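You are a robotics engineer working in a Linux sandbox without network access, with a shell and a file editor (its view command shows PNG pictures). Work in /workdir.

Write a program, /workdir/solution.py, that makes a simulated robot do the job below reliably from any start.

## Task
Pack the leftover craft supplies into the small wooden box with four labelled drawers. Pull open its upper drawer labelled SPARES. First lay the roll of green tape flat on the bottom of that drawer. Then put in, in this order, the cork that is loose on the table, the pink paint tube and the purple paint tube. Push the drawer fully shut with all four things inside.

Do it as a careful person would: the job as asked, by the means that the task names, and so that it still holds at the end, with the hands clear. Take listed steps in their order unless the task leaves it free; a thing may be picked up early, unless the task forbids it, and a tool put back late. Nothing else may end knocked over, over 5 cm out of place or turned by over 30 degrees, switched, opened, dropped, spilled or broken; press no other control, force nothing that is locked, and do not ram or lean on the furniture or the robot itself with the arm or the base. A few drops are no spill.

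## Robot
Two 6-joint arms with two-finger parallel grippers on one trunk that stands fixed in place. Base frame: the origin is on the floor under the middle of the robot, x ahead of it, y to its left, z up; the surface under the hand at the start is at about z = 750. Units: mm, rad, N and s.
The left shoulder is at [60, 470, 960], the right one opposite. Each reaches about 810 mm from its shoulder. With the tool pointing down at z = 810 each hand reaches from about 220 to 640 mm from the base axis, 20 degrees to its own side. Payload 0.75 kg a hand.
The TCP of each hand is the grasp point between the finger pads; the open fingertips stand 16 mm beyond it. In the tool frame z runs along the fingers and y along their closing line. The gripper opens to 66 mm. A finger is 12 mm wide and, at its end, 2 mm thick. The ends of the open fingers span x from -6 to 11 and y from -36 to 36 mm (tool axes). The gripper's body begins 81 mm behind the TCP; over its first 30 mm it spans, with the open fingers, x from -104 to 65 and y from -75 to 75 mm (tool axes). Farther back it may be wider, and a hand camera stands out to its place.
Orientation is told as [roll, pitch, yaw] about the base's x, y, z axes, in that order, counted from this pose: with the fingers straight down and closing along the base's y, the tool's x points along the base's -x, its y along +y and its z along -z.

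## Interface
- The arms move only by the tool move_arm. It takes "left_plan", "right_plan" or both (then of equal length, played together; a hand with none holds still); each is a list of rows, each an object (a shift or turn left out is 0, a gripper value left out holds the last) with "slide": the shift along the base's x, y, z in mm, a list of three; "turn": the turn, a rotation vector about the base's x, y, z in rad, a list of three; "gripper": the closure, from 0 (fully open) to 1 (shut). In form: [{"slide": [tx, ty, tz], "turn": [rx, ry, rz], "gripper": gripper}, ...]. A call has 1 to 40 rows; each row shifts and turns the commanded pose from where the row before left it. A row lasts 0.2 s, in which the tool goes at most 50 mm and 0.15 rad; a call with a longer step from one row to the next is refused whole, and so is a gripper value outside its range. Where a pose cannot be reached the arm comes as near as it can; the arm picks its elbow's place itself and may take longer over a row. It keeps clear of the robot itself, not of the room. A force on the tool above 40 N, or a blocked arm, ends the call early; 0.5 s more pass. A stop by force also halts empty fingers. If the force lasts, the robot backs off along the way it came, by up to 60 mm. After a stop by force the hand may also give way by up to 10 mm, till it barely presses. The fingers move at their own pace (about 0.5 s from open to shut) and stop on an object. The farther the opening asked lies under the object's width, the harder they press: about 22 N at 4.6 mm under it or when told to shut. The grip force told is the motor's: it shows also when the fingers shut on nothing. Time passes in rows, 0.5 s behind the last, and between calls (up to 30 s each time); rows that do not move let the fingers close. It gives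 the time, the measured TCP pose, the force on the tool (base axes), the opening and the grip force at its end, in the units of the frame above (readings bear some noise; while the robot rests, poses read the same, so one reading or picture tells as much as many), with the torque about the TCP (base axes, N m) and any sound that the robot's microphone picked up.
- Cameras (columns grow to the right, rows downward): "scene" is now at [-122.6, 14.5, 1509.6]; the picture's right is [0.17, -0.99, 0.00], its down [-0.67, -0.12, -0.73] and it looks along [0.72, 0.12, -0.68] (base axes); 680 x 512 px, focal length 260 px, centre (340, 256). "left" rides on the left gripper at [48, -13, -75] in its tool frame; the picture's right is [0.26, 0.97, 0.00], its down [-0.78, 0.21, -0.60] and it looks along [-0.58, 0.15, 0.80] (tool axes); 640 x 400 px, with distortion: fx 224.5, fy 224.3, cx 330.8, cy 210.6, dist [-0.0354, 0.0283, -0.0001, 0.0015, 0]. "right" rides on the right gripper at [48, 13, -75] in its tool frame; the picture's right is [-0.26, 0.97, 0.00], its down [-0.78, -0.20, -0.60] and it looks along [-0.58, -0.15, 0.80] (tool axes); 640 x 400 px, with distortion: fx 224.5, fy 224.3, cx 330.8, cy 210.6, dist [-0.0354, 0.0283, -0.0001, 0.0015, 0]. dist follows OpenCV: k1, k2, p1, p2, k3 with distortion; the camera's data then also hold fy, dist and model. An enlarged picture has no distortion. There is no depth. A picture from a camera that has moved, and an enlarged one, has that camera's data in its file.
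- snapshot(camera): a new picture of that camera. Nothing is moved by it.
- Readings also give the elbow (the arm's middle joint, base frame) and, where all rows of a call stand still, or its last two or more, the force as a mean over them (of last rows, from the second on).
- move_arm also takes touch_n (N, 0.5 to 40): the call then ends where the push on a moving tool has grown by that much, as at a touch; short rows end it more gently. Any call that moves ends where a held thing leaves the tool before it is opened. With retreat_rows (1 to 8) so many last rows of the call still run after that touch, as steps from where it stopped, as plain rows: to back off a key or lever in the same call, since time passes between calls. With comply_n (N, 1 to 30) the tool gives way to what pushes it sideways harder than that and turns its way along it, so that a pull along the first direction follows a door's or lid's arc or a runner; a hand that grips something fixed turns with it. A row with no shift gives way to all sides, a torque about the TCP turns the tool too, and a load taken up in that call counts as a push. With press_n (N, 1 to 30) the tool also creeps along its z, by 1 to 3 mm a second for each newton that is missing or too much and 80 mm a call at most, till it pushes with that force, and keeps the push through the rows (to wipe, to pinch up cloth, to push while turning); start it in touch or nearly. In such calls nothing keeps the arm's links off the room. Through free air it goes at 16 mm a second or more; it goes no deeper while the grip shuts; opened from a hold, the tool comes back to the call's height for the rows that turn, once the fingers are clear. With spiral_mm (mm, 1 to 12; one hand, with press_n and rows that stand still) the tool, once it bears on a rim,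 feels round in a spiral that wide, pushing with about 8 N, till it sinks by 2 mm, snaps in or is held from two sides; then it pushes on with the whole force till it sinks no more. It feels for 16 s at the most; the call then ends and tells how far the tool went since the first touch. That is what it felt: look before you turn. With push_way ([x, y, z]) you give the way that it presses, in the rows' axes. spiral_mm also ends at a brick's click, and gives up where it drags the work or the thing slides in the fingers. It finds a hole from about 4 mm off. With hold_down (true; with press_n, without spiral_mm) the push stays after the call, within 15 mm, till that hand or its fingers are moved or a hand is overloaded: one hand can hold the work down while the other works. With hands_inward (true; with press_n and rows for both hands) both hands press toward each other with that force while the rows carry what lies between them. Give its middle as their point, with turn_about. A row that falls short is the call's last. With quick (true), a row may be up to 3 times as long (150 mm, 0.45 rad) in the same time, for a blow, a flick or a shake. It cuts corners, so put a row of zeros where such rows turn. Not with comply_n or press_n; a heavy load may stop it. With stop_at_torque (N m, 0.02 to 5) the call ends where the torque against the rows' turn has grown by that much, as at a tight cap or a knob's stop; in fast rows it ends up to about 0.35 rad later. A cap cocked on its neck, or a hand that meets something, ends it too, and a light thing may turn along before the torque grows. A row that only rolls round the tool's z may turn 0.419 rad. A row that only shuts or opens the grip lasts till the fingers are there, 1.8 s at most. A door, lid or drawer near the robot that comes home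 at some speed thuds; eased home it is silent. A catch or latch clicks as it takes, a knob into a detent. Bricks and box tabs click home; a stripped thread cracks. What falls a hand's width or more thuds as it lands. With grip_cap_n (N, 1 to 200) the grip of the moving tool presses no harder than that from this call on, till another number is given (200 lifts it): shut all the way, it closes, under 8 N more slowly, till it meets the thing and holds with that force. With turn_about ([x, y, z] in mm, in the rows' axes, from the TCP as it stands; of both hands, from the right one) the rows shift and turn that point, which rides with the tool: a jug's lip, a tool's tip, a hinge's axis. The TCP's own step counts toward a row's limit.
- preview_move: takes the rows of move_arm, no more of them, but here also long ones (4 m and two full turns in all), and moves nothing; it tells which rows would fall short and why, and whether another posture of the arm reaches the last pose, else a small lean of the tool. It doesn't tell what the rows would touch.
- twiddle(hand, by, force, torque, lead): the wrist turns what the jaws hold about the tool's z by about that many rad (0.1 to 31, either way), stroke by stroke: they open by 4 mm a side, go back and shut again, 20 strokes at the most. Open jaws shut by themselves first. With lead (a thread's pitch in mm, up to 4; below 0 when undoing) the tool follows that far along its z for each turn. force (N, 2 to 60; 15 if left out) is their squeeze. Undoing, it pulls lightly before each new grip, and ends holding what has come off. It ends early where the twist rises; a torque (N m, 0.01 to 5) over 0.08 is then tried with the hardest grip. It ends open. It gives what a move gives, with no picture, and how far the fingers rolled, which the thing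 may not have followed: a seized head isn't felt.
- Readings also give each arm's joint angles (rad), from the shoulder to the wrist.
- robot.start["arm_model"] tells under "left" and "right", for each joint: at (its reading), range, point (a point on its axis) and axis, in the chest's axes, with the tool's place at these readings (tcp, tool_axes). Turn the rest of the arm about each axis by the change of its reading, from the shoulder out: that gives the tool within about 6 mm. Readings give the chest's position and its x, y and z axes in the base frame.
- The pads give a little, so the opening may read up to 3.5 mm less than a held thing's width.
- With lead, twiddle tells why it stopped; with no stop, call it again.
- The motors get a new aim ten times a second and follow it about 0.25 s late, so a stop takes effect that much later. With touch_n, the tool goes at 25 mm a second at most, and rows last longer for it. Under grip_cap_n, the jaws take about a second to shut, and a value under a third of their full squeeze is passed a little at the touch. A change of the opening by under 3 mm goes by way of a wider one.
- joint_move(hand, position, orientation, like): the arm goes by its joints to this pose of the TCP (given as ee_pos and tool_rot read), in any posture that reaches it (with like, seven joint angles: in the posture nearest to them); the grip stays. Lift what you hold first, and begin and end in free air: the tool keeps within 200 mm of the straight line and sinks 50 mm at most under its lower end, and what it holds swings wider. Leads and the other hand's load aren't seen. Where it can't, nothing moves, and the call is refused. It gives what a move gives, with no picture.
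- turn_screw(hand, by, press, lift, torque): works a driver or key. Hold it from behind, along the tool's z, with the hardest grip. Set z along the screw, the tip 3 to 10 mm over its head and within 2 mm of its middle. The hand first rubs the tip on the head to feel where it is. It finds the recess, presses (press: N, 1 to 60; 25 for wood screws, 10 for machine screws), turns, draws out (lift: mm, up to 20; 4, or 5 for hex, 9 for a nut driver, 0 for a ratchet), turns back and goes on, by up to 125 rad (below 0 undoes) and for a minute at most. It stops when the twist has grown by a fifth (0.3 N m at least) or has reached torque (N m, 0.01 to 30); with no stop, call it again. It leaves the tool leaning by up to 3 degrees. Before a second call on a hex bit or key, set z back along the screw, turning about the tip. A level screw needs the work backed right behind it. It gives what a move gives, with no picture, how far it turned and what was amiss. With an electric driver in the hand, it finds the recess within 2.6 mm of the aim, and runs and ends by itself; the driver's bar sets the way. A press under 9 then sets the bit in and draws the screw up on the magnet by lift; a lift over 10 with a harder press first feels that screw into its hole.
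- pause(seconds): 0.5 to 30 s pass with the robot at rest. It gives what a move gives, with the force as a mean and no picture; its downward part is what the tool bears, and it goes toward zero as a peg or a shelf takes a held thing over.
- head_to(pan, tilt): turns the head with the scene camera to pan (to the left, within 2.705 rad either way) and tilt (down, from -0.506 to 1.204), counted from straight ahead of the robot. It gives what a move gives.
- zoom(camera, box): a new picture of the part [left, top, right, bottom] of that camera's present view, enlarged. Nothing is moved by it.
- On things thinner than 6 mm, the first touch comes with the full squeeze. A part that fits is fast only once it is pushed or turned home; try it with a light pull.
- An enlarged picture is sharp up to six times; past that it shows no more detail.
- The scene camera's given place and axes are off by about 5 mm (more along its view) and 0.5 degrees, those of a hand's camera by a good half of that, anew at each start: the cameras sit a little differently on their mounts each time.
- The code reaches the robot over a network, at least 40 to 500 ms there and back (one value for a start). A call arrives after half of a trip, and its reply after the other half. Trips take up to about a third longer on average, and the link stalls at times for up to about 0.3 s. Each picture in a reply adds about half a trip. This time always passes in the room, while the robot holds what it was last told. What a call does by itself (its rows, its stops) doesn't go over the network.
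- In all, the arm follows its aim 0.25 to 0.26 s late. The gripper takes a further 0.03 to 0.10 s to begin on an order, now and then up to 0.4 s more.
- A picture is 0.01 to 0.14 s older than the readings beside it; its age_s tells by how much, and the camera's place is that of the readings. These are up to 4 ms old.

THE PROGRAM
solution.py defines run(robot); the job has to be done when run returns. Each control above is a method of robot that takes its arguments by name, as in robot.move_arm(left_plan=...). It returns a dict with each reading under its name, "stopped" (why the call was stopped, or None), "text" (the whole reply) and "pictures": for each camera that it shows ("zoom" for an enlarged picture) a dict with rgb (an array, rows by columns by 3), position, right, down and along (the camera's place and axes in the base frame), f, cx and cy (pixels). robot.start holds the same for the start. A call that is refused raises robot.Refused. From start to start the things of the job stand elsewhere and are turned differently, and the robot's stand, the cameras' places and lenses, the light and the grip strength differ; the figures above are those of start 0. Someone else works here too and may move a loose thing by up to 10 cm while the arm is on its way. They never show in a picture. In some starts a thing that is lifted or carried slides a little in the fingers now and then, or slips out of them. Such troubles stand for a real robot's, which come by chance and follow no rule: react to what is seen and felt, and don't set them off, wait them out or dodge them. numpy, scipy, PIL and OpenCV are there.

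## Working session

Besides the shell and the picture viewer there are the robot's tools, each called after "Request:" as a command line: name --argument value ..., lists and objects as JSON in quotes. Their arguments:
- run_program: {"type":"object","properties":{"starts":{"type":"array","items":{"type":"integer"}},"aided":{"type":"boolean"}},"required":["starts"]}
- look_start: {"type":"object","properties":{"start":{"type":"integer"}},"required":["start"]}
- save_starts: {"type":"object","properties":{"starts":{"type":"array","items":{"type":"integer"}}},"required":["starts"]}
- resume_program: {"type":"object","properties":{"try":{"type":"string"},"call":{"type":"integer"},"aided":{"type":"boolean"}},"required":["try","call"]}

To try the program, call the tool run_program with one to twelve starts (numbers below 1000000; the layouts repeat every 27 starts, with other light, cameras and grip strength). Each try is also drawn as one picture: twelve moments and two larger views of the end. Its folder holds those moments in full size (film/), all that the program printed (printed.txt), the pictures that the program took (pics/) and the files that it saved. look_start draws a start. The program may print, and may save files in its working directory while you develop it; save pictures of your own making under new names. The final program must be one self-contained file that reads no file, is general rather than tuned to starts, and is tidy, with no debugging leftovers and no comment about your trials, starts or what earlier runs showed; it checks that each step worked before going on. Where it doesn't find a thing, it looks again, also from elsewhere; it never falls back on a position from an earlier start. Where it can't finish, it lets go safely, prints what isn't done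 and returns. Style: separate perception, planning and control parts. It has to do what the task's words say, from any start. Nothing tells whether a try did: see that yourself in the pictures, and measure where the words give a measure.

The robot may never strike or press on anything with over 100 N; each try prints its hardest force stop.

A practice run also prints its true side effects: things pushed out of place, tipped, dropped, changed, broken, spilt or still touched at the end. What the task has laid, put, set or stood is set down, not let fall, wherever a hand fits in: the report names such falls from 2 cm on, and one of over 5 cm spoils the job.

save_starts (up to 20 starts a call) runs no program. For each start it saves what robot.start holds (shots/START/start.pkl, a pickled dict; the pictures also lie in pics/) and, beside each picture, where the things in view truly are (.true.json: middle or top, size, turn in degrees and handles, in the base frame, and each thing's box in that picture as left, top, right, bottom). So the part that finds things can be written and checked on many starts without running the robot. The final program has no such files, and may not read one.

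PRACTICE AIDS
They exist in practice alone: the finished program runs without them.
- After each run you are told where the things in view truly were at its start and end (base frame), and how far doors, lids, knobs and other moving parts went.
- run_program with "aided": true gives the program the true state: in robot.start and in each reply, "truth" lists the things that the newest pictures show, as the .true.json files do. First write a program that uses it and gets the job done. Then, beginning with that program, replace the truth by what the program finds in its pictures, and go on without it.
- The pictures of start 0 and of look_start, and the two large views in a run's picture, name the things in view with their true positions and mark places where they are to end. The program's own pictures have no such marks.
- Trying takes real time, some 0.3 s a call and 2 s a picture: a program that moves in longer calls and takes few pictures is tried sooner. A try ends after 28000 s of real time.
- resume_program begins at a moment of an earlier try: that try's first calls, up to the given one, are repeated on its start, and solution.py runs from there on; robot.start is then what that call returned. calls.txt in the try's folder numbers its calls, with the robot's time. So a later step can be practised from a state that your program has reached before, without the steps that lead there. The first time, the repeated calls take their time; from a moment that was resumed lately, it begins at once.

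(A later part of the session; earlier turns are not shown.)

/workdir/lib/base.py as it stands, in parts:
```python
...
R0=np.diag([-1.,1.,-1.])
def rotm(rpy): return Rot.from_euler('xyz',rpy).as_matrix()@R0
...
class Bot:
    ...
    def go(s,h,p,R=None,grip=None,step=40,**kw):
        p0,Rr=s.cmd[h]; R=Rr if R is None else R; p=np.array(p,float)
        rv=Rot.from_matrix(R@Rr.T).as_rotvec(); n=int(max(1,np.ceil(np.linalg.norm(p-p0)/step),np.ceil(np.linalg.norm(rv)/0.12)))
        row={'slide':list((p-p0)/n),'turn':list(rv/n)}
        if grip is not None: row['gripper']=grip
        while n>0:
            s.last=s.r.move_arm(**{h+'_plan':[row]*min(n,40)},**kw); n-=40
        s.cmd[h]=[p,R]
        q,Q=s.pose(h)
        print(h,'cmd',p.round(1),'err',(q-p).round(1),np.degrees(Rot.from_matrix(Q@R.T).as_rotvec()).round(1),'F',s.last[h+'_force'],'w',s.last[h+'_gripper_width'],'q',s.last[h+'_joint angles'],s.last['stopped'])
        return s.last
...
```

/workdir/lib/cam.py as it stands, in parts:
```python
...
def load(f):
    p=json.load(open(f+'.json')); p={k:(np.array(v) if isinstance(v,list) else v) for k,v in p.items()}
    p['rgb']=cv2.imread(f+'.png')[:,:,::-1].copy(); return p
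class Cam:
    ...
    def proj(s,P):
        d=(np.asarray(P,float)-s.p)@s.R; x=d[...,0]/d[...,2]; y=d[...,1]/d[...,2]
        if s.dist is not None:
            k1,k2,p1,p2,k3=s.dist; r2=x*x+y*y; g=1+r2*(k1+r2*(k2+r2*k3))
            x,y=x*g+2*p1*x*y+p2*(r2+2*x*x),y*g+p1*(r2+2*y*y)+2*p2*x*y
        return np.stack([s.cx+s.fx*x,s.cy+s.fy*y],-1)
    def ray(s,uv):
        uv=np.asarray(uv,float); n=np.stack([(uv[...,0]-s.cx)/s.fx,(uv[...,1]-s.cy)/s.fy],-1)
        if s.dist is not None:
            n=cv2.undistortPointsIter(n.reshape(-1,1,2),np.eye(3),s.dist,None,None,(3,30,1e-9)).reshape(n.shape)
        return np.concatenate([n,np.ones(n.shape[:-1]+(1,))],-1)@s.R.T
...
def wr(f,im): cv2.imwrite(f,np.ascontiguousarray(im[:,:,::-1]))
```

View /workdir/view/a.png

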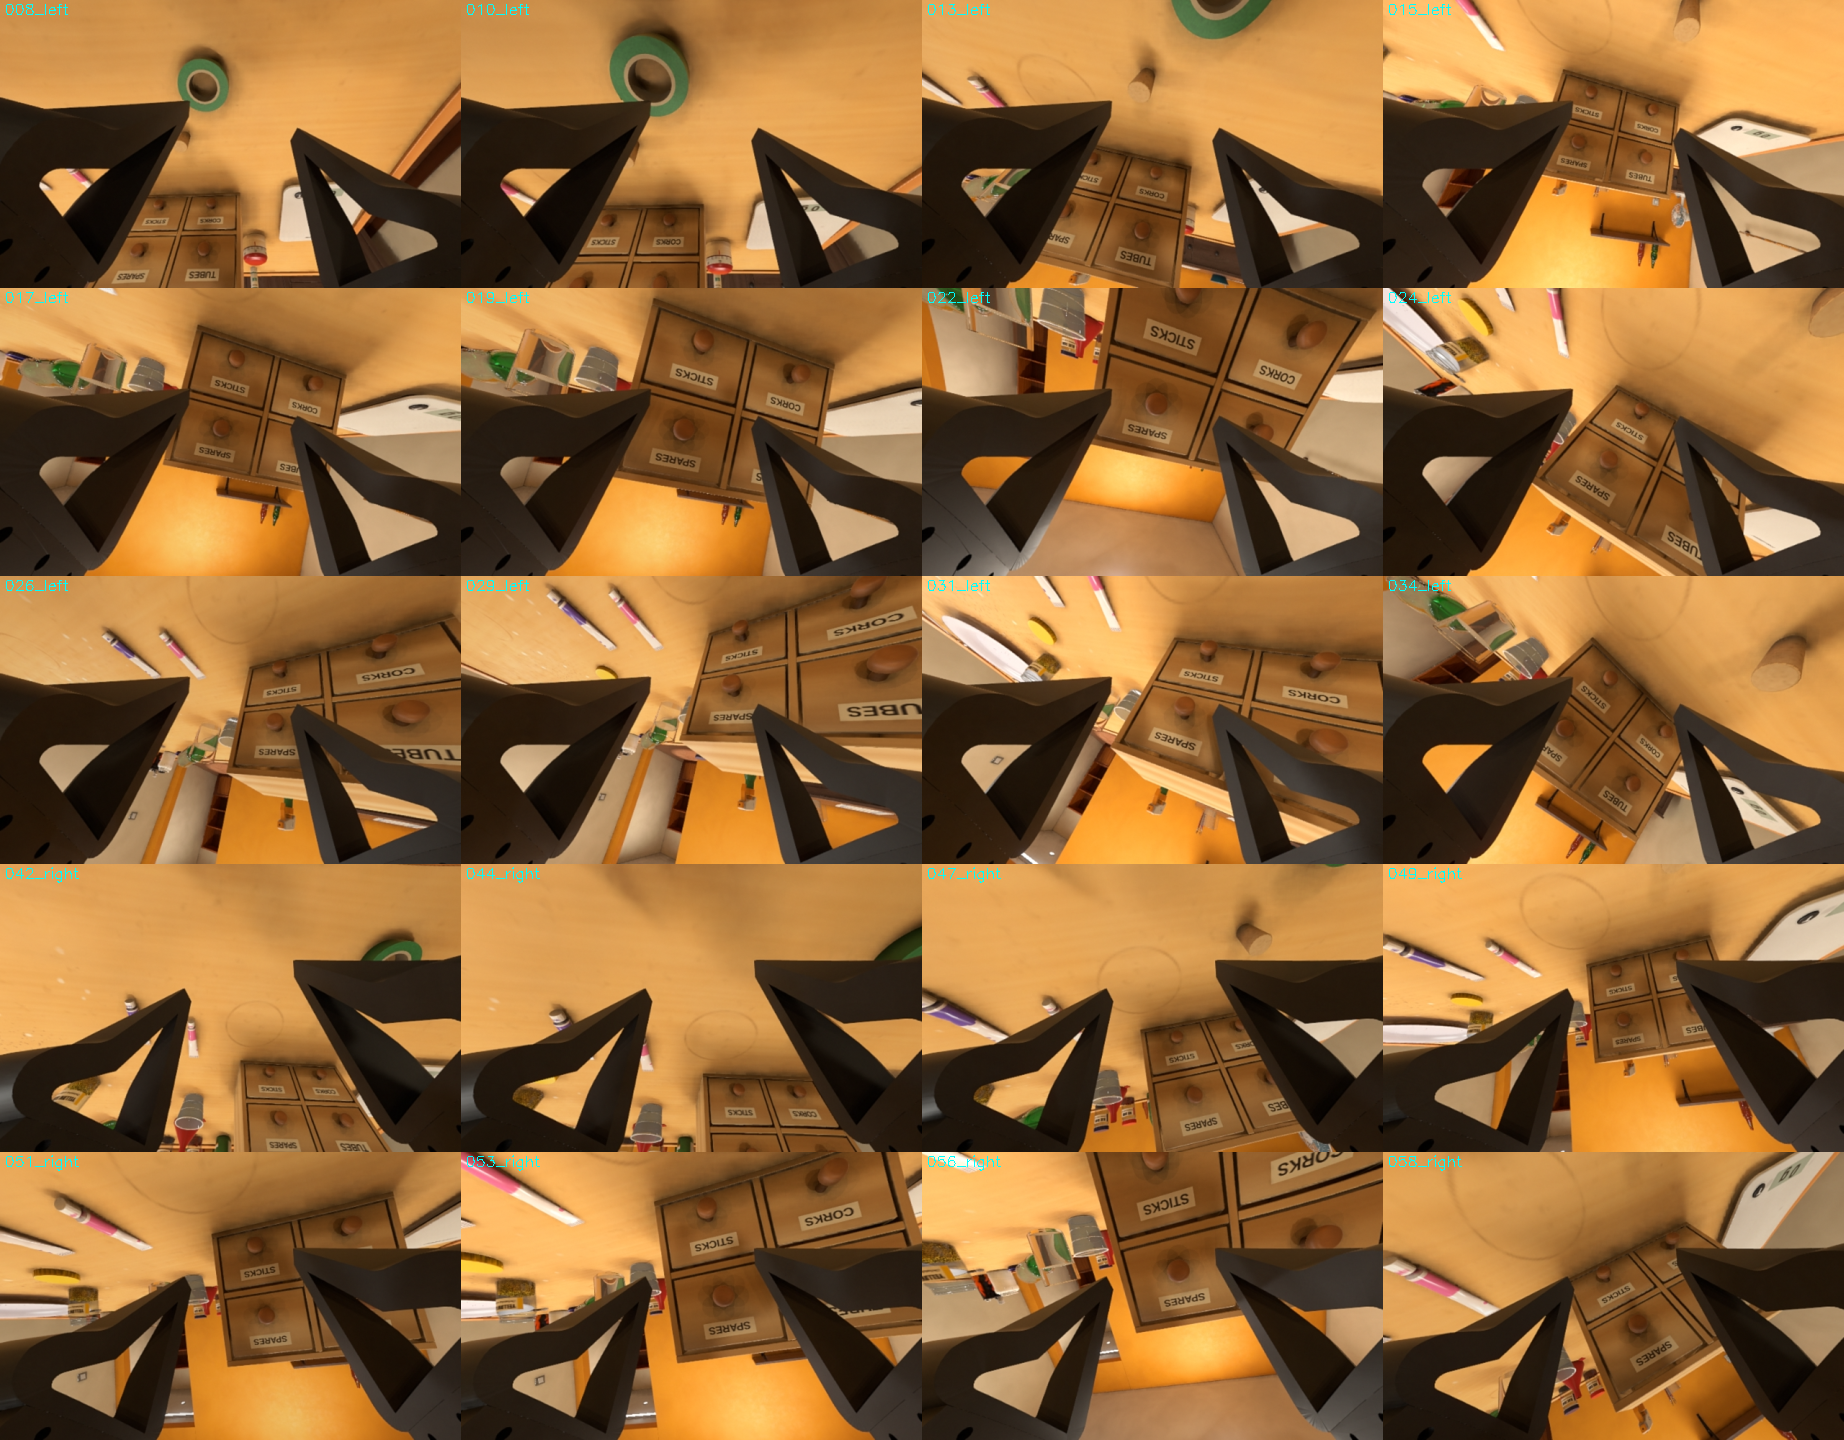

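```bash
cd /workdir; cat > lib/reg.py <<'E'
import sys; sys.path.insert(0,'/workdir/lib')
from cam import *
from scipy.optimize import least_squares
import copy
RES=2.0
def feat(im,mask,sig):
    g=np.log(im.astype(np.float32)@np.array([.3,.55,.15],np.float32)+12); m=mask.astype(np.float32)
    B=lambda a,s: cv2.GaussianBlur(a,(0,0),s)
    return (B(g*m,sig*.18)/(B(m,sig*.18)+1e-4)-B(g*m,sig)/(B(m,sig)+1e-4))*m
def fingermask(rgb):
    v=cv2.GaussianBlur(rgb,(0,0),1).astype(np.float32); r=v[...,0]; b=v[...,2]
    dark=((r<60)|((r-b)<0.3*r)&(r<130)).astype(np.uint8)
    dark=cv2.morphologyEx(dark,cv2.MORPH_OPEN,np.ones((7,7),np.uint8))
    return cv2.dilate(dark,np.ones((9,9),np.uint8))>0
def warp(c,C,pad,bad=None):
    a,b=np.meshgrid(np.arange(int((210+2*pad)*RES))/RES,np.arange(int((170+2*pad)*RES))/RES)
    P=np.stack([np.full_like(a,C[0]),C[1]+105+pad-a,920+pad-b],-1)
    d=(P-c.p)@c.R; ok=(d[...,2]>0.45*np.linalg.norm(d,axis=-1))
    uv=c.proj(P).astype(np.float32); uv[~ok]=-50
    im=cv2.remap(c.rgb,uv[...,0],uv[...,1],cv2.INTER_CUBIC)
    good=np.ones(c.rgb.shape[:2],np.uint8) if bad is None else (~bad).astype(np.uint8)
    good=good.copy(); good[:2]=0;good[-2:]=0;good[:,:2]=0;good[:,-2:]=0
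    for dy in(-51,51):
        for z in(784.5,866.5):
            for dx,rr in((-16,11),(-8,8),(0,8)):
                K=np.array([C[0]+dx,C[1]+dy,z]); w=K-c.p; 
                if w@c.R[:,2]<0.45*np.linalg.norm(w): continue
                e1=np.cross(w,[0,0,1]); e1/=np.linalg.norm(e1); e2=np.cross(w,e1); e2/=np.linalg.norm(e2)
                t=np.linspace(0,6.28,16)[:,None]
                cv2.fillConvexPoly(good,c.proj(K+rr*(np.cos(t)*e1+np.sin(t)*e2)).astype(np.int32),0)
    m=cv2.remap(good,uv[...,0],uv[...,1],cv2.INTER_NEAREST)>0
    return im,m
def register(c,C,tf,tm,prior=(15,.08),bad=None):
    c=copy.copy(c); p0,R0=c.p.copy(),c.R.copy(); x=np.zeros(6)
    def setx(x): c.p=p0+x[:3]; c.R=Rot.from_rotvec(x[3:]).as_matrix()@R0
    for it,(pad,half) in enumerate(((40,0),(8,22),(4,14),(3,14),(3,14))):
        im,m=warp(c,C,pad,bad); f=feat(im,m,8)
        X=[];U=[];Wt=[]
        if half==0:
            fb=cv2.GaussianBlur(f,(0,0),2.5); tb=cv2.GaussianBlur(tf,(0,0),2.5)
            s=cv2.matchTemplate(fb,tb,cv2.TM_CCORR); j,i=np.unravel_index(s.argmax(),s.shape)
            for yy,zz in((-60,800),(60,800),(60,890),(-60,890)):
                P=np.array([C[0],C[1]+yy,zz]); X.append(P); U.append(c.ray(c.proj(P+[0,-(i/RES-pad),-(j/RES-pad)]))@c.R); Wt.append(np.eye(2)*1)
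            c.p=p0+[0,(i/RES-pad),(j/RES-pad)]; x[:3]=c.p-p0
            continue
        h=int(half*RES); pp=int(pad*RES); Q=[]
        for v in np.linspace(h,tf.shape[0]-h-1,9).astype(int):
            for u in np.linspace(h,tf.shape[1]-h-1,11).astype(int):
                t=tf[v-h:v+h,u-h:u+h]; mm=m[v-h+pp:v+h+pp,u-h+pp:u+h+pp]&tm[v-h:v+h,u-h:u+h]
                if mm.mean()<.6: continue
                t=t*cv2.erode(mm.astype(np.uint8),np.ones((3,3),np.uint8))
                if t.std()<.03: continue
                s=cv2.matchTemplate(f[v-h:v+h+2*pp,u-h:u+h+2*pp],t.astype(np.float32),cv2.TM_CCORR_NORMED)
                j,i=np.unravel_index(s.argmax(),s.shape)
                if s[j,i]<.5 or min(i,j)<1 or max(i,j)>2*pp-1: continue
                g=np.array([s[j,i+1]-s[j,i-1],s[j+1,i]-s[j-1,i]])/2; xy=(s[j+1,i+1]+s[j-1,i-1]-s[j+1,i-1]-s[j-1,i+1])/4
                H=-np.array([[s[j,i+1]+s[j,i-1]-2*s[j,i],xy],[xy,s[j+1,i]+s[j-1,i]-2*s[j,i]]])
                w,V=np.linalg.eigh(H)
                if w[0]<=0: continue
                d=(np.array([i,j])-pp+np.clip(np.linalg.solve(H,g),-1,1))/RES
                P=np.array([C[0],C[1]+105-u/RES,920-v/RES])
                X.append(P); U.append(c.ray(c.proj(P+[0,-d[0],-d[1]]))@c.R); Wt.append((V*np.sqrt(w/.05)).T*s[j,i]**2)
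        if len(X)<5: return None
        X=np.array(X);U=np.array(U);Wt=np.array(Wt)
        def res(x):
            setx(x); r=U@c.R.T; P=c.p+r*((C[0]-c.p[0])/r[:,0])[:,None]
            return np.r_[np.einsum('nij,nj->ni',Wt,(P-X)[:,1:]).ravel()/.3,x[:3]/prior[0],x[3:]/prior[1]]
        o=least_squares(res,x,loss='soft_l1',x_scale=[1,1,1,.01,.01,.01]); x=o.x; r=res(x)
    return c,len(X),np.sqrt(np.mean(r[:-6]**2))*.3,np.linalg.inv(o.jac.T@o.jac)
def template():
    c=Cam(load('/workdir/runs/004_start0/pics/004_zoom'))
    c.p=c.p+[3.754,2.226,2.298]; c.R=Rot.from_rotvec([2.432e-3,5.944e-3,-3.5e-5]).as_matrix()@c.R
    im,m=warp(c,[530,99.7,0],0); return feat(im,m,8),m
E
cat > /tmp/a.py <<'E'
import sys; sys.path.insert(0,'lib')
from reg import *
from base import rotm
import pickle
np.set_printoptions(precision=1,suppress=True,linewidth=200)
tf,tm=template(); out=[]; D=[]
for run,C in(('006_start0',[530,100]),('006_start7',[530,50]),('006_start13',[530,50])):
  print(run)
  for tag,cn,p,rd,cmd,_ in pickle.load(open(f'runs/{run}/log.pkl','rb')):
    if tag=='chest':
        c0=Cam(p); r=register(c0,C,tf,tm,(5,.009)); print('scene',r[0].p-c0.p,np.degrees(Rot.from_matrix(r[0].R@c0.R.T).as_rotvec()),r[1:3])
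    if tag!='cal': continue
    c0=Cam(p); bad=fingermask(c0.rgb); r=register(c0,C,tf,tm,bad=bad)
    if r is None: print('fail'); continue
    c,n,e,cov=r; T=np.array(rd[cn+'_ee_pos']); R=rotm(rd[cn+'_tool_rot'])
    dR=c.R@c0.R.T; dT=c.p+dR@(T-c0.p)-T
    rv=np.degrees(Rot.from_matrix(dR).as_rotvec())
    print(cn,T,'dT',dT,'rot',rv,'tool',rv@R,n,round(e,2),np.sqrt(np.diag(cov))*[1,1,1,57,57,57])
    D.append((run,cn,rd,cmd,c0.p,c0.R,c.p,c.R,cov,n,e))
    im,m=warp(c,C,0,bad); out.append(cv2.resize((im*(0.4+.6*m[...,None])).astype(np.uint8),None,fx=.5,fy=.5))
pickle.dump(D,open('/tmp/cal.pkl','wb'))
wr('view/a.png',np.vstack([np.hstack(out[k:k+7]) for k in range(0,28,7)]))
E
time python3 /tmp/a.py
```

```text
006_start0
scene [3.5 2.7 2.1] [ 0.1  0.3 -0. ] (79, np.float64(0.1766365458487077))
left [308.3 215.  900. ] dT [1.2 1.2 0.5] rot [0.4 0.5 2.2] tool [-0.2  0.6 -2.2] 47 0.19 [0.6 0.9 1.  0.1 0.2 0.2]
left [322.8 210.4 834.8] dT [ 0.3 -0.2  2.5] rot [0.5 1.  2.8] tool [-0.4  1.1 -2.7] 33 0.22 [1.  1.7 1.9 0.1 0.4 0.4]
left [368.  156.7 848. ] dT [ 3.1  2.7 -0.7] rot [-0.2  0.6  1.9] tool [-0.3  0.4 -1.9] 50 0.26 [0.5 1.2 0.9 0.1 0.2 0.3]
left [369.7  85.1 896.7] dT [3.4 2.9 0.4] rot [-0.8 -0.5  2. ] tool [-0.7 -0.5 -2. ] 58 0.23 [0.5 0.8 0.8 0.1 0.2 0.2]
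left [420.8  54.3 876.2] dT [4.  2.7 1.3] rot [-1.2 -0.4  1.8] tool [-0.7 -0.4 -2.1] 60 0.25 [0.3 0.4 0.6 0.  0.2 0.1]
left [460.8  53.8 870.4] dT [4.4 2.8 1.2] rot [-1.2 -0.3  1.8] tool [-0.6 -0.3 -2.1] 60 0.26 [0.2 0.3 0.4 0.  0.1 0.1]
left [463.8  50.  874.2] dT [3.4 2.6 2.5] rot [-1.6 -0.9  1.3] tool [-0.6 -0.9 -2. ] 56 0.33 [0.2 0.2 0.4 0.1 0.1 0.1]
left [438.2  55.1 881.6] dT [ 3.1  2.5 -0.9] rot [-0.4  0.9  1.5] tool [-0.3  0.2 -1.7] 38 0.14 [0.3 0.7 0.5 0.1 0.2 0.2]
left [439.7  53.  912.2] dT [ 1.6  0.3 -0.6] rot [-0.4  1.2  1.7] tool [ 0.2  0.5 -2.1] 54 0.31 [0.3 0.3 0.3 0.  0.1 0.1]
left [467.3  55.2 931.6] dT [ 1.4  0.4 -0.5] rot [-0.6  1.2  1.6] tool [ 0.2  0.5 -2.1] 55 0.15 [0.3 0.2 0.2 0.  0.1 0.1]
left [471.9  50.9 908.9] dT [ 2.5  1.2 -0.4] rot [-0.6  1.3  1.5] tool [-0.   0.5 -2. ] 47 0.16 [0.3 0.3 0.2 0.1 0.1 0.1]
left [412.2  70.7 854. ] dT [5.2 3.8 1.5] rot [-0.9  0.   2. ] tool [-0.5 -0.7 -2.1] 59 0.27 [0.3 0.4 0.6 0.1 0.2 0.1]
left [370.4  86.4 876.7] dT [3.5 2.3 0.4] rot [-0.7 -0.5  2.1] tool [-0.8 -0.5 -2.1] 52 0.26 [0.4 0.8 0.8 0.1 0.2 0.2]
left [312.3 209.2 891.8] dT [ 1.5  1.8 -1.2] rot [0.3 0.2 2. ] tool [-0.2  0.2 -2.1] 50 0.22 [0.6 0.9 1.  0.1 0.2 0.2]
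right [311.7 -36.  897.1] dT [ 1.1 -1.3  1.3] rot [0.7 2.  1.3] tool [-1.3  1.6 -1.3] 57 0.2 [0.6 0.5 0.7 0.1 0.1 0.1]
right [322.8 -31.6 832.1] dT [-0.5 -0.1  2.5] rot [0.3 2.1 0.3] tool [-1.   1.9 -0.2] 36 0.22 [1.  1.1 1.4 0.1 0.3 0.3]
right [370.4  22.5 844.5] dT [ 3.6 -3.3  1. ] rot [-0.1  1.5  0.7] tool [-0.4  1.6 -0.5] 54 0.24 [0.6 1.  0.8 0.1 0.2 0.3]
right [372.9  74.2 895.4] dT [ 3.8 -5.   1.7] rot [-1.2  2.8  0.2] tool [ 0.7  2.8 -0.9] 51 0.22 [0.5 0.9 0.9 0.  0.2 0.2]
right [419.6  43.9 855.1] dT [ 3.7 -7.9  0.4] rot [-1.3  2.2 -0.3] tool [ 1.   2.2 -0.8] 37 0.3 [0.3 0.4 0.6 0.1 0.1 0.1]
right [461.   44.  870.4] dT [ 4.2 -7.9  0.7] rot [-1.1  2.5 -0.2] tool [ 0.8  2.5 -0.7] 50 0.27 [0.3 0.3 0.6 0.1 0.2 0.1]
right [463.3  48.2 873.5] dT [ 5.2 -9.2  2. ] rot [-1.4  2.7 -2.2] tool [ 2.6  2.7 -0.5] 37 0.27 [0.2 0.7 0.8 0.1 0.3 0.3]
right [439.2  43.1 875.6] dT [ 4.8 -5.4  1.8] rot [-0.1  1.1  0.7] tool [-0.1  1.3 -0.2] 47 0.17 [0.4 0.4 0.5 0.1 0.2 0.1]
right [440.4  46.6 927. ] dT [ 3.3 -1.5  3.7] rot [0.  1.2 1. ] tool [-1.1  0.9 -0.5] 62 0.2 [0.3 0.3 0.3 0.1 0.1 0.1]
right [470.7  45.2 951.3] dT [ 3.6 -1.8  4.3] rot [-0.1  1.1  1. ] tool [-1.1  0.9 -0.5] 58 0.2 [0.2 0.3 0.2 0.1 0.1 0.1]
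right [473.4  46.2 908.4] dT [ 4.  -4.   3.2] rot [-0.   0.9  0.8] tool [-0.6  1.  -0.3] 56 0.18 [0.2 0.2 0.3 0.1 0.1 0.1]
right [412.2  63.1 863.8] dT [ 5.4 -9.   0.8] rot [-1.   1.8 -0.1] tool [ 1.5  1.4 -0.2] 53 0.24 [0.3 0.4 0.7 0.  0.2 0.1]
right [372.3  75.2 895.4] dT [ 3.8 -5.1  1.8] rot [-1.2  2.8  0.2] tool [ 0.7  2.8 -0.9] 50 0.21 [0.6 0.9 1.  0.  0.3 0.2]
right [313.2 -32.5 880.2] dT [ 0.  -0.8  2.1] rot [0.7 2.  1. ] tool [-1.4  1.7 -1.1] 44 0.18 [0.6 0.7 1.  0.1 0.2 0.1]
006_start7
scene [-6.5  7.1  8.8] [-0.1  0.7 -0.6] (75, np.float64(0.20244966518889707))
left [310.6 168.8 900. ] dT [ 3.4  5.2 -2.6] rot [2.2 0.4 0.9] tool [-1.9  1.1 -0.9] 47 0.2 [0.6 0.9 1.  0.1 0.2 0.2]
left [322.6 162.5 835.3] dT [0.3 1.5 2.3] rot [2.4 1.5 1.8] tool [-1.9  2.3 -1.7] 29 0.24 [1.2 1.8 2.1 0.1 0.4 0.4]
left [370.3 106.9 848.9] dT [ 5.2  3.7 -4. ] rot [1.6 0.5 0.9] tool [-1.7  0.7 -0.4] 49 0.26 [0.4 1.1 0.9 0.1 0.2 0.3]
left [373.1  35.2 896.8] dT [8.2 3.6 0.8] rot [ 0.6 -0.9  1.4] tool [-1.4 -0.9 -0.6] 57 0.24 [0.4 0.6 0.7 0.1 0.2 0.1]
left [419.4   3.6 876.1] dT [8.8 2.  2.2] rot [ 0.2 -1.   1.5] tool [-1.3 -1.  -0.8] 57 0.27 [0.3 0.5 0.7 0.1 0.2 0.1]
left [459.4   4.8 871.8] dT [8.4 2.3 1.6] rot [ 0.3 -0.9  1.4] tool [-1.3 -0.9 -0.7] 55 0.26 [0.3 0.3 0.5 0.  0.2 0.1]
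left [464.5   1.9 875.1] dT [ 7.8 -0.2  5. ] rot [-0.5 -1.7  0.9] tool [-0.7 -1.8 -0.8] 51 0.32 [0.2 0.2 0.4 0.1 0.1 0.1]
left [440.    5.2 881.4] dT [ 4.4  2.6 -4.9] rot [1.4 0.9 0.2] tool [-1.4  0.8  0. ] 38 0.15 [0.3 0.7 0.5 0.1 0.2 0.2]
left [441.2   3.2 921.3] dT [ 3.2  1.8 -4.5] rot [1.6 0.9 0.9] tool [-1.   1.7 -0.6] 50 0.16 [0.3 0.3 0.2 0.  0.1 0.1]
left [469.9   3.9 944.5] dT [ 3.2  1.3 -4.7] rot [1.5 1.1 0.8] tool [-0.8  1.8 -0.6] 54 0.18 [0.3 0.2 0.1 0.  0.1 0.1]
left [472.8   2.8 911.7] dT [ 4.3  0.8 -4.7] rot [1.5 1.3 0.7] tool [-1.3  1.6 -0.5] 49 0.15 [0.3 0.3 0.2 0.1 0.1 0.1]
left [413.3  23.4 852.7] dT [ 9.1  2.5 -0. ] rot [ 0.5 -0.7  1.2] tool [-0.7 -1.2 -0.3] 52 0.27 [0.3 0.4 0.6 0.1 0.2 0.1]
left [372.5  36.8 878.1] dT [8.4 3.5 0.5] rot [ 0.7 -1.   1.4] tool [-1.4 -1.  -0.7] 55 0.26 [0.4 0.7 0.8 0.1 0.2 0.2]
left [312.3 160.7 890.8] dT [ 3.3  5.2 -2.6] rot [2.2 0.4 0.9] tool [-1.9  1.1 -0.9] 42 0.24 [0.7 1.  1.3 0.1 0.2 0.2]
right [311.8 -88.2 898.6] dT [-2.8  2.8  5.2] rot [ 1.8  1.  -2.2] tool [-2.1  0.3  2.2] 61 0.17 [0.5 0.6 0.5 0.1 0.1 0.1]
right [322.7 -86.4 833.7] dT [-4.8  3.6  6.1] rot [ 1.7  1.  -3. ] tool [-1.7  0.4  3.1] 38 0.19 [1.1 1.5 1.4 0.1 0.3 0.3]
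right [369.4 -30.  847. ] dT [-2.6  0.9  4.6] rot [ 2.   1.1 -2.5] tool [-1.3  0.3  3.1] 48 0.22 [0.6 1.1 1.  0.1 0.2 0.3]
right [371.   22.9 893.8] dT [-4.5 -0.8  3.3] rot [ 1.8  2.2 -1.5] tool [-0.5  2.2  2.4] 53 0.19 [0.6 0.8 1.  0.  0.2 0.2]
right [421.2  -4.  880.7] dT [-5.  -3.2  1.1] rot [ 1.9  2.  -1.4] tool [-0.1  2.   2.4] 53 0.26 [0.4 0.4 0.8 0.  0.2 0.1]
right [459.7  -6.7 870.5] dT [-4.3 -3.2  1.5] rot [ 2.   2.1 -1.4] tool [-0.2  2.1  2.5] 50 0.28 [0.4 0.3 0.6 0.1 0.2 0.1]
right [462.6  -3.2 873.5] dT [-4.4 -5.9 -1.2] rot [ 1.7  2.4 -1.6] tool [0.9 2.3 2.2] 43 0.31 [0.2 0.6 0.8 0.1 0.3 0.2]
right [438.7  -7.2 882.2] dT [-1.  -3.   6.4] rot [ 2.1  1.2 -2. ] tool [-1.1  0.1  3. ] 53 0.18 [0.4 0.4 0.4 0.1 0.1 0.1]
right [439.5  -5.1 918.1] dT [-1.1 -1.   8. ] rot [ 2.2  1.3 -1.9] tool [-1.3 -0.6  2.8] 54 0.2 [0.3 0.3 0.4 0.1 0.1 0.1]
right [467.7  -5.6 941.8] dT [-0.8 -1.6  8.3] rot [ 2.2  1.3 -1.9] tool [-1.1 -0.6  2.9] 54 0.21 [0.3 0.3 0.2 0.1 0.1 0.1]
right [472.1  -1.9 910.3] dT [-1.1 -2.9  7.4] rot [ 2.3  1.  -2. ] tool [-1.1 -0.5  2.9] 55 0.16 [0.3 0.3 0.3 0.1 0.1 0.1]
right [413.   16.3 870.3] dT [-4.  -4.3  2.8] rot [ 1.9  2.2 -1.7] tool [0.5 1.4 3. ] 57 0.23 [0.4 0.4 0.7 0.  0.2 0.1]
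right [372.4  23.6 895.8] dT [-4.4 -1.   3.2] rot [ 1.8  2.2 -1.4] tool [-0.5  2.1  2.3] 49 0.2 [0.6 0.8 1.  0.  0.2 0.2]
right [311.5 -83.7 886.6] dT [-3.1  3.   5.4] rot [ 1.8  1.  -2.4] tool [-2.   0.3  2.4] 53 0.24 [0.6 0.7 0.9 0.1 0.1 0.1]
006_start13
scene [-0.9  7.2  4.3] [-0.1  0.8 -0.3] (71, np.float64(0.18002299731200155))
left [310.2 167.7 898.1] dT [2.4 9.5 1.7] rot [ 1.5  0.7 -1.4] tool [-1.1  1.1  1.4] 51 0.2 [0.6 0.6 0.7 0.1 0.1 0.1]
left [325.5 163.8 831.3] dT [0.2 6.6 3.1] rot [ 1.7  1.1 -0.8] tool [-1.2  1.6  0.9] 34 0.25 [1.  1.2 1.7 0.1 0.3 0.3]
left [372.  107.4 846.1] dT [ 2.5  7.  -0.1] rot [ 1.8  0.7 -0.8] tool [-1.3  1.1  1.2] 51 0.28 [0.4 0.9 0.9 0.1 0.2 0.2]
left [371.7  33.  893.9] dT [4.4 7.4 3.5] rot [ 1.6 -0.4  0.2] tool [-1.4 -0.4  0.9] 57 0.23 [0.5 0.7 0.8 0.1 0.2 0.2]
left [417.2   2.  873.6] dT [4.7 6.5 4. ] rot [ 1.4 -0.6  0.6] tool [-1.4 -0.6  0.7] 62 0.28 [0.3 0.5 0.7 0.  0.2 0.1]
left [458.3   2.8 866.9] dT [4.3 6.9 3.4] rot [ 1.5 -0.4  0.7] tool [-1.5 -0.4  0.7] 58 0.3 [0.3 0.3 0.5 0.  0.2 0.1]
left [463.8   0.9 872.1] dT [4.7 4.6 5.7] rot [ 0.9 -1.5  1. ] tool [-1.2 -1.5  0.5] 49 0.33 [0.2 0.3 0.5 0.1 0.2 0.1]
left [440.    6.6 877.1] dT [ 1.6  6.1 -2.4] rot [ 1.8  0.5 -0.8] tool [-1.4  0.9  1.2] 41 0.17 [0.3 0.6 0.5 0.1 0.2 0.2]
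left [439.6   3.1 913.8] dT [ 3.3  7.1 -1. ] rot [ 1.7  0.5 -0.8] tool [-0.5  1.5  1.1] 52 0.18 [0.3 0.3 0.2 0.  0.1 0.1]
left [468.    3.3 937.7] dT [ 3.4  6.8 -1.7] rot [ 1.7  0.6 -0.9] tool [-0.3  1.6  1.1] 52 0.18 [0.2 0.2 0.2 0.  0.1 0.1]
left [472.7   0.7 909.9] dT [ 2.5  6.1 -2.2] rot [ 1.8  0.7 -0.9] tool [-0.8  1.5  1.2] 51 0.19 [0.3 0.3 0.2 0.1 0.1 0.1]
left [412.5  24.8 849.9] dT [5.4 5.6 1.6] rot [ 1.5 -0.9  0.3] tool [-0.9 -1.2  1. ] 56 0.28 [0.3 0.5 0.7 0.1 0.2 0.1]
left [372.5  36.  874.9] dT [4.5 7.  3.4] rot [ 1.6 -0.4  0.4] tool [-1.5 -0.4  0.7] 55 0.26 [0.4 0.8 0.9 0.1 0.2 0.2]
left [311.9 160.1 885.3] dT [1.8 8.8 2.6] rot [ 1.5  0.9 -1.2] tool [-1.2  1.3  1.2] 44 0.2 [0.6 0.7 1.1 0.1 0.2 0.1]
right [314.2 -82.4 899.3] dT [-3.4 -1.6  4.8] rot [-0.8 -1.2 -1. ] tool [ 1.1 -0.8  1. ] 63 0.19 [0.5 0.6 0.6 0.1 0.1 0.1]
right [322.3 -82.9 831.9] dT [-6.2  0.   6. ] rot [-0.6 -0.8 -1.2] tool [ 1.  -0.6  1.1] 42 0.25 [1.1 1.3 1.4 0.1 0.2 0.3]
right [370.7 -28.5 848.1] dT [-6.   0.   3.7] rot [-0.1 -0.7 -0.9] tool [ 0.5 -0.8  0.7] 48 0.24 [0.6 1.1 1.  0.1 0.2 0.3]
right [369.8  23.2 896. ] dT [-6.9  1.8  6.4] rot [ 0.8 -0.7 -0.6] tool [-0.3 -0.8  1. ] 57 0.21 [0.5 0.6 1.  0.  0.2 0.1]
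right [421.   -4.7 879.5] dT [-7.8  3.1  4.6] rot [ 1.1 -0.8 -0.1] tool [-0.6 -0.8  0.9] 58 0.26 [0.3 0.4 0.7 0.  0.2 0.1]
right [460.1  -8.6 870.4] dT [-7.9  3.   4.5] rot [ 1.  -0.7 -0.2] tool [-0.4 -0.7  0.9] 55 0.28 [0.3 0.3 0.6 0.  0.2 0.1]
right [464.1  -2.6 872.4] dT [-9.3  4.9  3. ] rot [ 1.5 -0.8  0.7] tool [-1.1 -0.8  1.2] 47 0.32 [0.2 0.3 0.7 0.1 0.2 0.1]
right [440.1  -6.8 879.7] dT [-7.3 -0.6  1.7] rot [-0.1 -0.3 -0.4] tool [ 0.2 -0.4  0.2] 48 0.16 [0.4 0.3 0.5 0.1 0.2 0.1]
right [440.6  -4.9 917.8] dT [-4.1 -2.3  3.7] rot [-0.3 -0.3 -1. ] tool [ 0.9 -0.1  0.6] 59 0.19 [0.3 0.4 0.4 0.1 0.1 0.1]
right [471.1  -2.7 948. ] dT [-3.8 -2.2  3.6] rot [-0.3 -0.1 -1. ] tool [0.8 0.  0.7] 58 0.21 [0.3 0.3 0.2 0.1 0.1 0.1]
right [472.8  -2.4 910. ] dT [-6.3 -1.3  1.9] rot [-0.2 -0.2 -0.8] tool [ 0.6 -0.3  0.5] 56 0.2 [0.3 0.3 0.3 0.1 0.1 0.1]
right [412.   18.1 871.4] dT [-9.2  3.9  3.1] rot [ 0.8 -0.3 -0.2] tool [-0.6 -0.2  0.6] 63 0.24 [0.3 0.4 0.7 0.  0.2 0.1]
right [373.7  24.5 895.7] dT [-7.2  2.3  6.2] rot [ 0.9 -0.8 -0.6] tool [-0.3 -0.8  1. ] 55 0.21 [0.5 0.6 0.9 0.  0.2 0.1]
right [312.5 -82.  884. ] dT [-3.4 -1.6  4.6] rot [-0.7 -1.3 -1. ] tool [ 1.1 -1.   1. ] 51 0.2 [0.7 0.6 0.9 0.1 0.1 0.1]
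real	0m26.441s
user	0m24.459s
sys	0m3.121s
```

```bash
cd /workdir; cat > lib/kin.py <<'E'
import numpy as np
from scipy.spatial.transform import Rotation as Rot
L1,L2,L3=305.94,300.,199.7; OFF=np.arctan2(60,300)
def rz(a):
    c,s=np.cos(a),np.sin(a); return np.array([[c,-s,0],[s,c,0],[0,0,1.]])
def ry(a):
    c,s=np.cos(a),np.sin(a); return np.array([[c,0,s],[0,1.,0],[-s,0,c]])
def SH(h): return np.array([60.05,470. if h=='left' else -470.,960.])
def chain(h,q):
    A=rz(q[0]); S=SH(h); ax=[A[:,2],A[:,1],A[:,1]]
    E=S+A@ry(q[1]+OFF)[:,2]*L1; B=A@ry(q[1]+q[2]); W=E+B[:,2]*L2; ax.append(B[:,2])
    B=B@rz(q[3]); ax.append(B[:,1]); B=B@ry(q[4]); ax.append(B[:,2]); B=B@rz(q[5])
    return W+B[:,2]*L3,B,np.array([S,S,E,E,W,W]),np.array(ax)
def fk(h,q): return chain(h,q)[:2]
def ik(h,p,R):
    w=p-R[:,2]*L3-SH(h); az=np.arctan2(w[1],w[0]); d=np.linalg.norm(w); e=np.arctan2(np.hypot(w[0],w[1]),w[2])
    a=np.arccos(np.clip((L1**2+d*d-L2**2)/(2*L1*d),-1,1)); b=np.arccos(np.clip((d*d-L1**2-L2**2)/(2*L1*L2),-1,1))
    q2=e-a-OFF; q3=b+OFF; M=(rz(az)@ry(q2+q3)).T@R
    return np.array([az,q2,q3,np.arctan2(M[1,2],M[0,2]),np.arccos(np.clip(M[2,2],-1,1)),np.arctan2(M[2,1],-M[2,0])])
def canon(h,j):
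    s=-1 if h=='left' else 1
    return np.array([s*j[0],j[1],j[3],s*j[4],j[5],s*j[6]])
def torque(h,q):
    T,R,P,A=chain(h,q); S,E,W=P[0],P[2],P[4]
    ms=[(1,.8,S+(E-S)*.65),(2,.33,E+(W-E)*.35),(3,.41,E+(W-E)*.85),(4,.12,W+R[:,2]*45),(5,.6,T+R@[-18,0,-112])]
    return np.array([sum(m*A[j]@np.cross(c-P[j],[0,0,-9.81e-3]) for k,m,c in ms if k>=j) for j in range(6)])
E
cat > /tmp/b.py <<'E'
import sys; sys.path.insert(0,'lib')
from kin import *
from base import rotm
from scipy.optimize import least_squares
import pickle
np.set_printoptions(precision=2,suppress=True,linewidth=200)
D=pickle.load(open('/tmp/cal.pkl','rb'))
keys=sorted({(d[0],d[1]) for d in D})
E=[]
for run,h,rd,cmd,p0,R0,p,R,cov,n,e in D:
    T=np.array(rd[h+'_ee_pos']); Rt=rotm(rd[h+'_tool_rot']); q=ik(h,T,Rt)
    assert abs(q-canon(h,rd[h+'_joint angles'])).max()<.02,(q,rd[h+'_joint angles'])
    mp=(p0-T)@Rt; mR=Rt.T@R0
    W=np.linalg.cholesky(np.linalg.inv(cov+np.diag([.2,.2,.2,.001,.001,.001])**2)).T
    E.append((keys.index((run,h)),h,q,torque(h,q),mp,mR,p,R,W,ik(h,*cmd[h])-q))
print(E[0][4],E[20][4]); print(E[0][5].T.round(4).tolist()); print(E[20][5].T.round(4).tolist())
def res(x,mode,raw=False):
    out=[]; g=x[:18]; X=x[18:].reshape(-1,12)
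    for k,h,q,tau,mp,mR,p,R,W,lag in E:
        dq=X[k,:6]+mode[0]*g[:6]*tau+mode[1]*g[6:12]*np.tanh(tau/.03)+mode[2]*g[12:]*np.tanh(lag/.003)
        T,Rt=fk(h,q+np.radians(dq)); pp=T+Rt@(mp+X[k,6:9]); RR=Rt@Rot.from_rotvec(np.radians(X[k,9:])).as_matrix()@mR
        r=np.r_[pp-p,Rot.from_matrix(RR@R.T).as_rotvec()]
        if raw:
            dR=RR@R.T; out.append(np.r_[pp+dR@(T-p)-T,np.degrees(r[3:])])
        else: out.append(W@r)
    if raw: return np.array(out)
    return np.r_[np.ravel(out),g/3,(X/([1.5]*6+[3]*3+[.3]*3)).ravel()]
for mode in((0,0,0),(1,0,0),(1,1,0),(1,1,1)):
    o=least_squares(res,np.zeros(18+12*len(keys)),args=(mode,),loss='soft_l1')
    print(mode,o.cost,o.x[:18]); print(o.x[18:].reshape(-1,12)); print('rms',res(o.x,mode,True).std(0))
print(res(o.x,mode,True)[:28])
E
time python3 /tmp/b.py
```

```text
[ 47.27 -14.93 -74.36] [ 47.68  12.77 -73.48]
[[0.2563, 0.9666, 0.0021], [-0.7736, 0.2065, -0.5991], [-0.5795, 0.1519, 0.8006]]
[[-0.2536, 0.9673, -0.0033], [-0.7728, -0.2047, -0.6007], [-0.5818, -0.1498, 0.7994]]
(0, 0, 0) 277.98289553085675 [0. 0. 0. 0. 0. 0. 0. 0. 0. 0. 0. 0. 0. 0. 0. 0. 0. 0.]
[[ 0.21  0.07 -0.09 -0.06  0.72 -1.84 -2.18 -0.55  0.83  0.19 -0.21 -0.05]
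 [-0.66 -0.43  0.19  2.32  0.49 -2.42 -4.03 -1.64  0.14  0.24  0.26 -0.05]
 [ 0.09  0.2  -0.81  0.77  1.92  0.76  0.6   3.64  0.86  0.11  0.38  0.  ]
 [ 0.68 -0.01 -0.13 -1.42 -0.03  2.01  2.93 -2.18 -4.49  0.2   0.18  0.06]
 [ 0.04  0.19 -0.21  1.44  1.47 -1.51 -3.08 -1.63  3.75  0.04  0.39 -0.05]
 [-0.42 -0.59  0.63  2.31 -0.95  0.75 -0.88 -0.65 -4.59  0.22 -0.03  0.04]]
rms [0.81 0.73 1.09 0.11 0.25 0.23]
(1, 0, 0) 266.1160502977346 [ 0.    0.02 -0.16 -0.13  0.21 -0.59 -0.   -0.    0.    0.    0.    0.    0.    0.   -0.    0.   -0.   -0.  ]
[[ 0.2  -0.07  0.37 -0.07  0.78 -1.87 -2.06 -0.43  0.85  0.2  -0.23 -0.05]
 [-0.64 -0.58  0.68  2.34  0.51 -2.41 -3.96 -1.85  0.13  0.24  0.25 -0.05]
 [ 0.09  0.08 -0.38  0.73  2.    0.77  0.75  3.82  0.74  0.14  0.36  0.  ]
 [ 0.69 -0.14  0.32 -1.39  0.01  2.01  3.03 -2.44 -4.49  0.2   0.18  0.06]
 [ 0.05  0.09  0.21  1.4   1.53 -1.5  -2.88 -1.51  3.55  0.07  0.38 -0.05]
 [-0.41 -0.74  1.12  2.32 -0.92  0.78 -0.78 -0.88 -4.56  0.21 -0.04  0.04]]
rms [0.77 0.77 1.06 0.11 0.25 0.22]
(1, 1, 0) 264.3835569453619 [ 0.    0.02 -0.18 -0.03  0.28 -3.75 -0.   -0.22  0.42 -0.12 -0.02  0.17 -0.    0.   -0.   -0.    0.   -0.  ]
[[ 0.2   0.15 -0.02 -0.13  0.77 -1.87 -1.99 -0.33  0.91  0.2  -0.2  -0.05]
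 [-0.64 -0.37  0.33  2.42  0.53 -2.41 -4.02 -1.83  0.2   0.22  0.25 -0.05]
 [ 0.09  0.3  -0.76  0.67  2.    0.76  0.76  3.84  0.77  0.16  0.38  0.  ]
 [ 0.69  0.07 -0.04 -1.31  0.02  2.02  3.   -2.41 -4.43  0.19  0.18  0.06]
 [ 0.04  0.3  -0.16  1.33  1.53 -1.51 -2.85 -1.48  3.61  0.07  0.39 -0.05]
 [-0.4  -0.53  0.76  2.4  -0.92  0.78 -0.81 -0.87 -4.5   0.2  -0.04  0.04]]
rms [0.78 0.78 1.06 0.11 0.24 0.23]
(1, 1, 1) 260.12310427492736 [ 0.    0.03 -0.2   0.1   0.3  -1.56 -0.   -0.26  0.23 -0.09 -0.02  0.09 -0.01 -0.01 -0.25 -0.02 -0.03  0.01]
[[ 0.19  0.16 -0.03 -0.1   0.81 -1.86 -2.01 -0.3   0.91  0.2  -0.2  -0.05]
 [-0.63 -0.37  0.31  2.37  0.58 -2.41 -4.   -1.89  0.27  0.22  0.24 -0.05]
 [ 0.08  0.3  -0.77  0.72  2.05  0.76  0.8   3.84  0.79  0.16  0.38  0.  ]
 [ 0.7   0.06 -0.04 -1.34  0.05  2.01  3.   -2.42 -4.35  0.2   0.17  0.06]
 [ 0.03  0.31 -0.19  1.37  1.57 -1.49 -2.84 -1.39  3.7   0.07  0.38 -0.05]
 [-0.4  -0.56  0.78  2.38 -0.9   0.77 -0.83 -0.85 -4.37  0.23 -0.05  0.03]]
rms [0.77 0.79 1.06 0.11 0.24 0.23]
[[ 0.1  -0.17 -0.8  -0.15 -0.09 -0.07]
 [ 1.02  1.8  -3.27 -0.29 -0.54 -0.59]
 [-0.78 -0.75 -0.03  0.01 -0.03  0.25]
 [ 0.63 -0.26  0.75 -0.06  0.2   0.06]
 [ 0.17  0.09  0.33  0.02 -0.01 -0.01]
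 [-0.28  0.15  0.26  0.04 -0.04  0.07]
 [ 0.15 -0.01  0.26 -0.03  0.31 -0.07]
 [-0.18 -0.49 -0.11  0.1   0.13  0.37]
 [ 0.29  0.14 -0.02  0.05 -0.07  0.14]
 [ 0.39 -0.04 -0.03  0.03  0.04  0.16]
 [-0.03 -0.14 -0.12  0.09 -0.04  0.22]
 [-0.22 -0.26 -0.55  0.01 -0.13  0.03]
 [ 0.5   0.35  0.58 -0.04  0.15 -0.13]
 [-0.05 -0.93  0.77 -0.08  0.22  0.09]
 [ 0.25  0.12  1.38 -0.05  0.21 -0.07]
 [ 2.5  -1.86 -0.27  0.04 -0.04  0.5 ]
 [-0.49 -0.53  1.1  -0.06  0.26 -0.04]
 [-0.62 -0.9  -1.17  0.05 -0.4   0.28]
 [ 0.06  0.08  0.08 -0.02  0.04 -0.05]
 [-0.27  0.36 -0.   -0.04 -0.32 -0.  ]
 [ 0.07 -1.04 -1.06 -0.1  -0.76  0.87]
 [-0.41  0.36  0.22 -0.06  0.14 -0.05]
 [ 0.15  0.07  0.08 -0.01  0.06  0.06]
 [-0.08  0.1  -0.28  0.05  0.    0.07]
 [ 0.41  0.58  0.19 -0.06  0.24 -0.02]
 [-0.52  0.2  -0.45 -0.04 -0.27 -0.07]
 [-0.65 -0.89 -1.2   0.03 -0.4   0.26]
 [ 1.33 -0.36  0.37 -0.05  0.16  0.1 ]]
real	0m57.732s
user	1m7.615s
sys	0m0.109s
```

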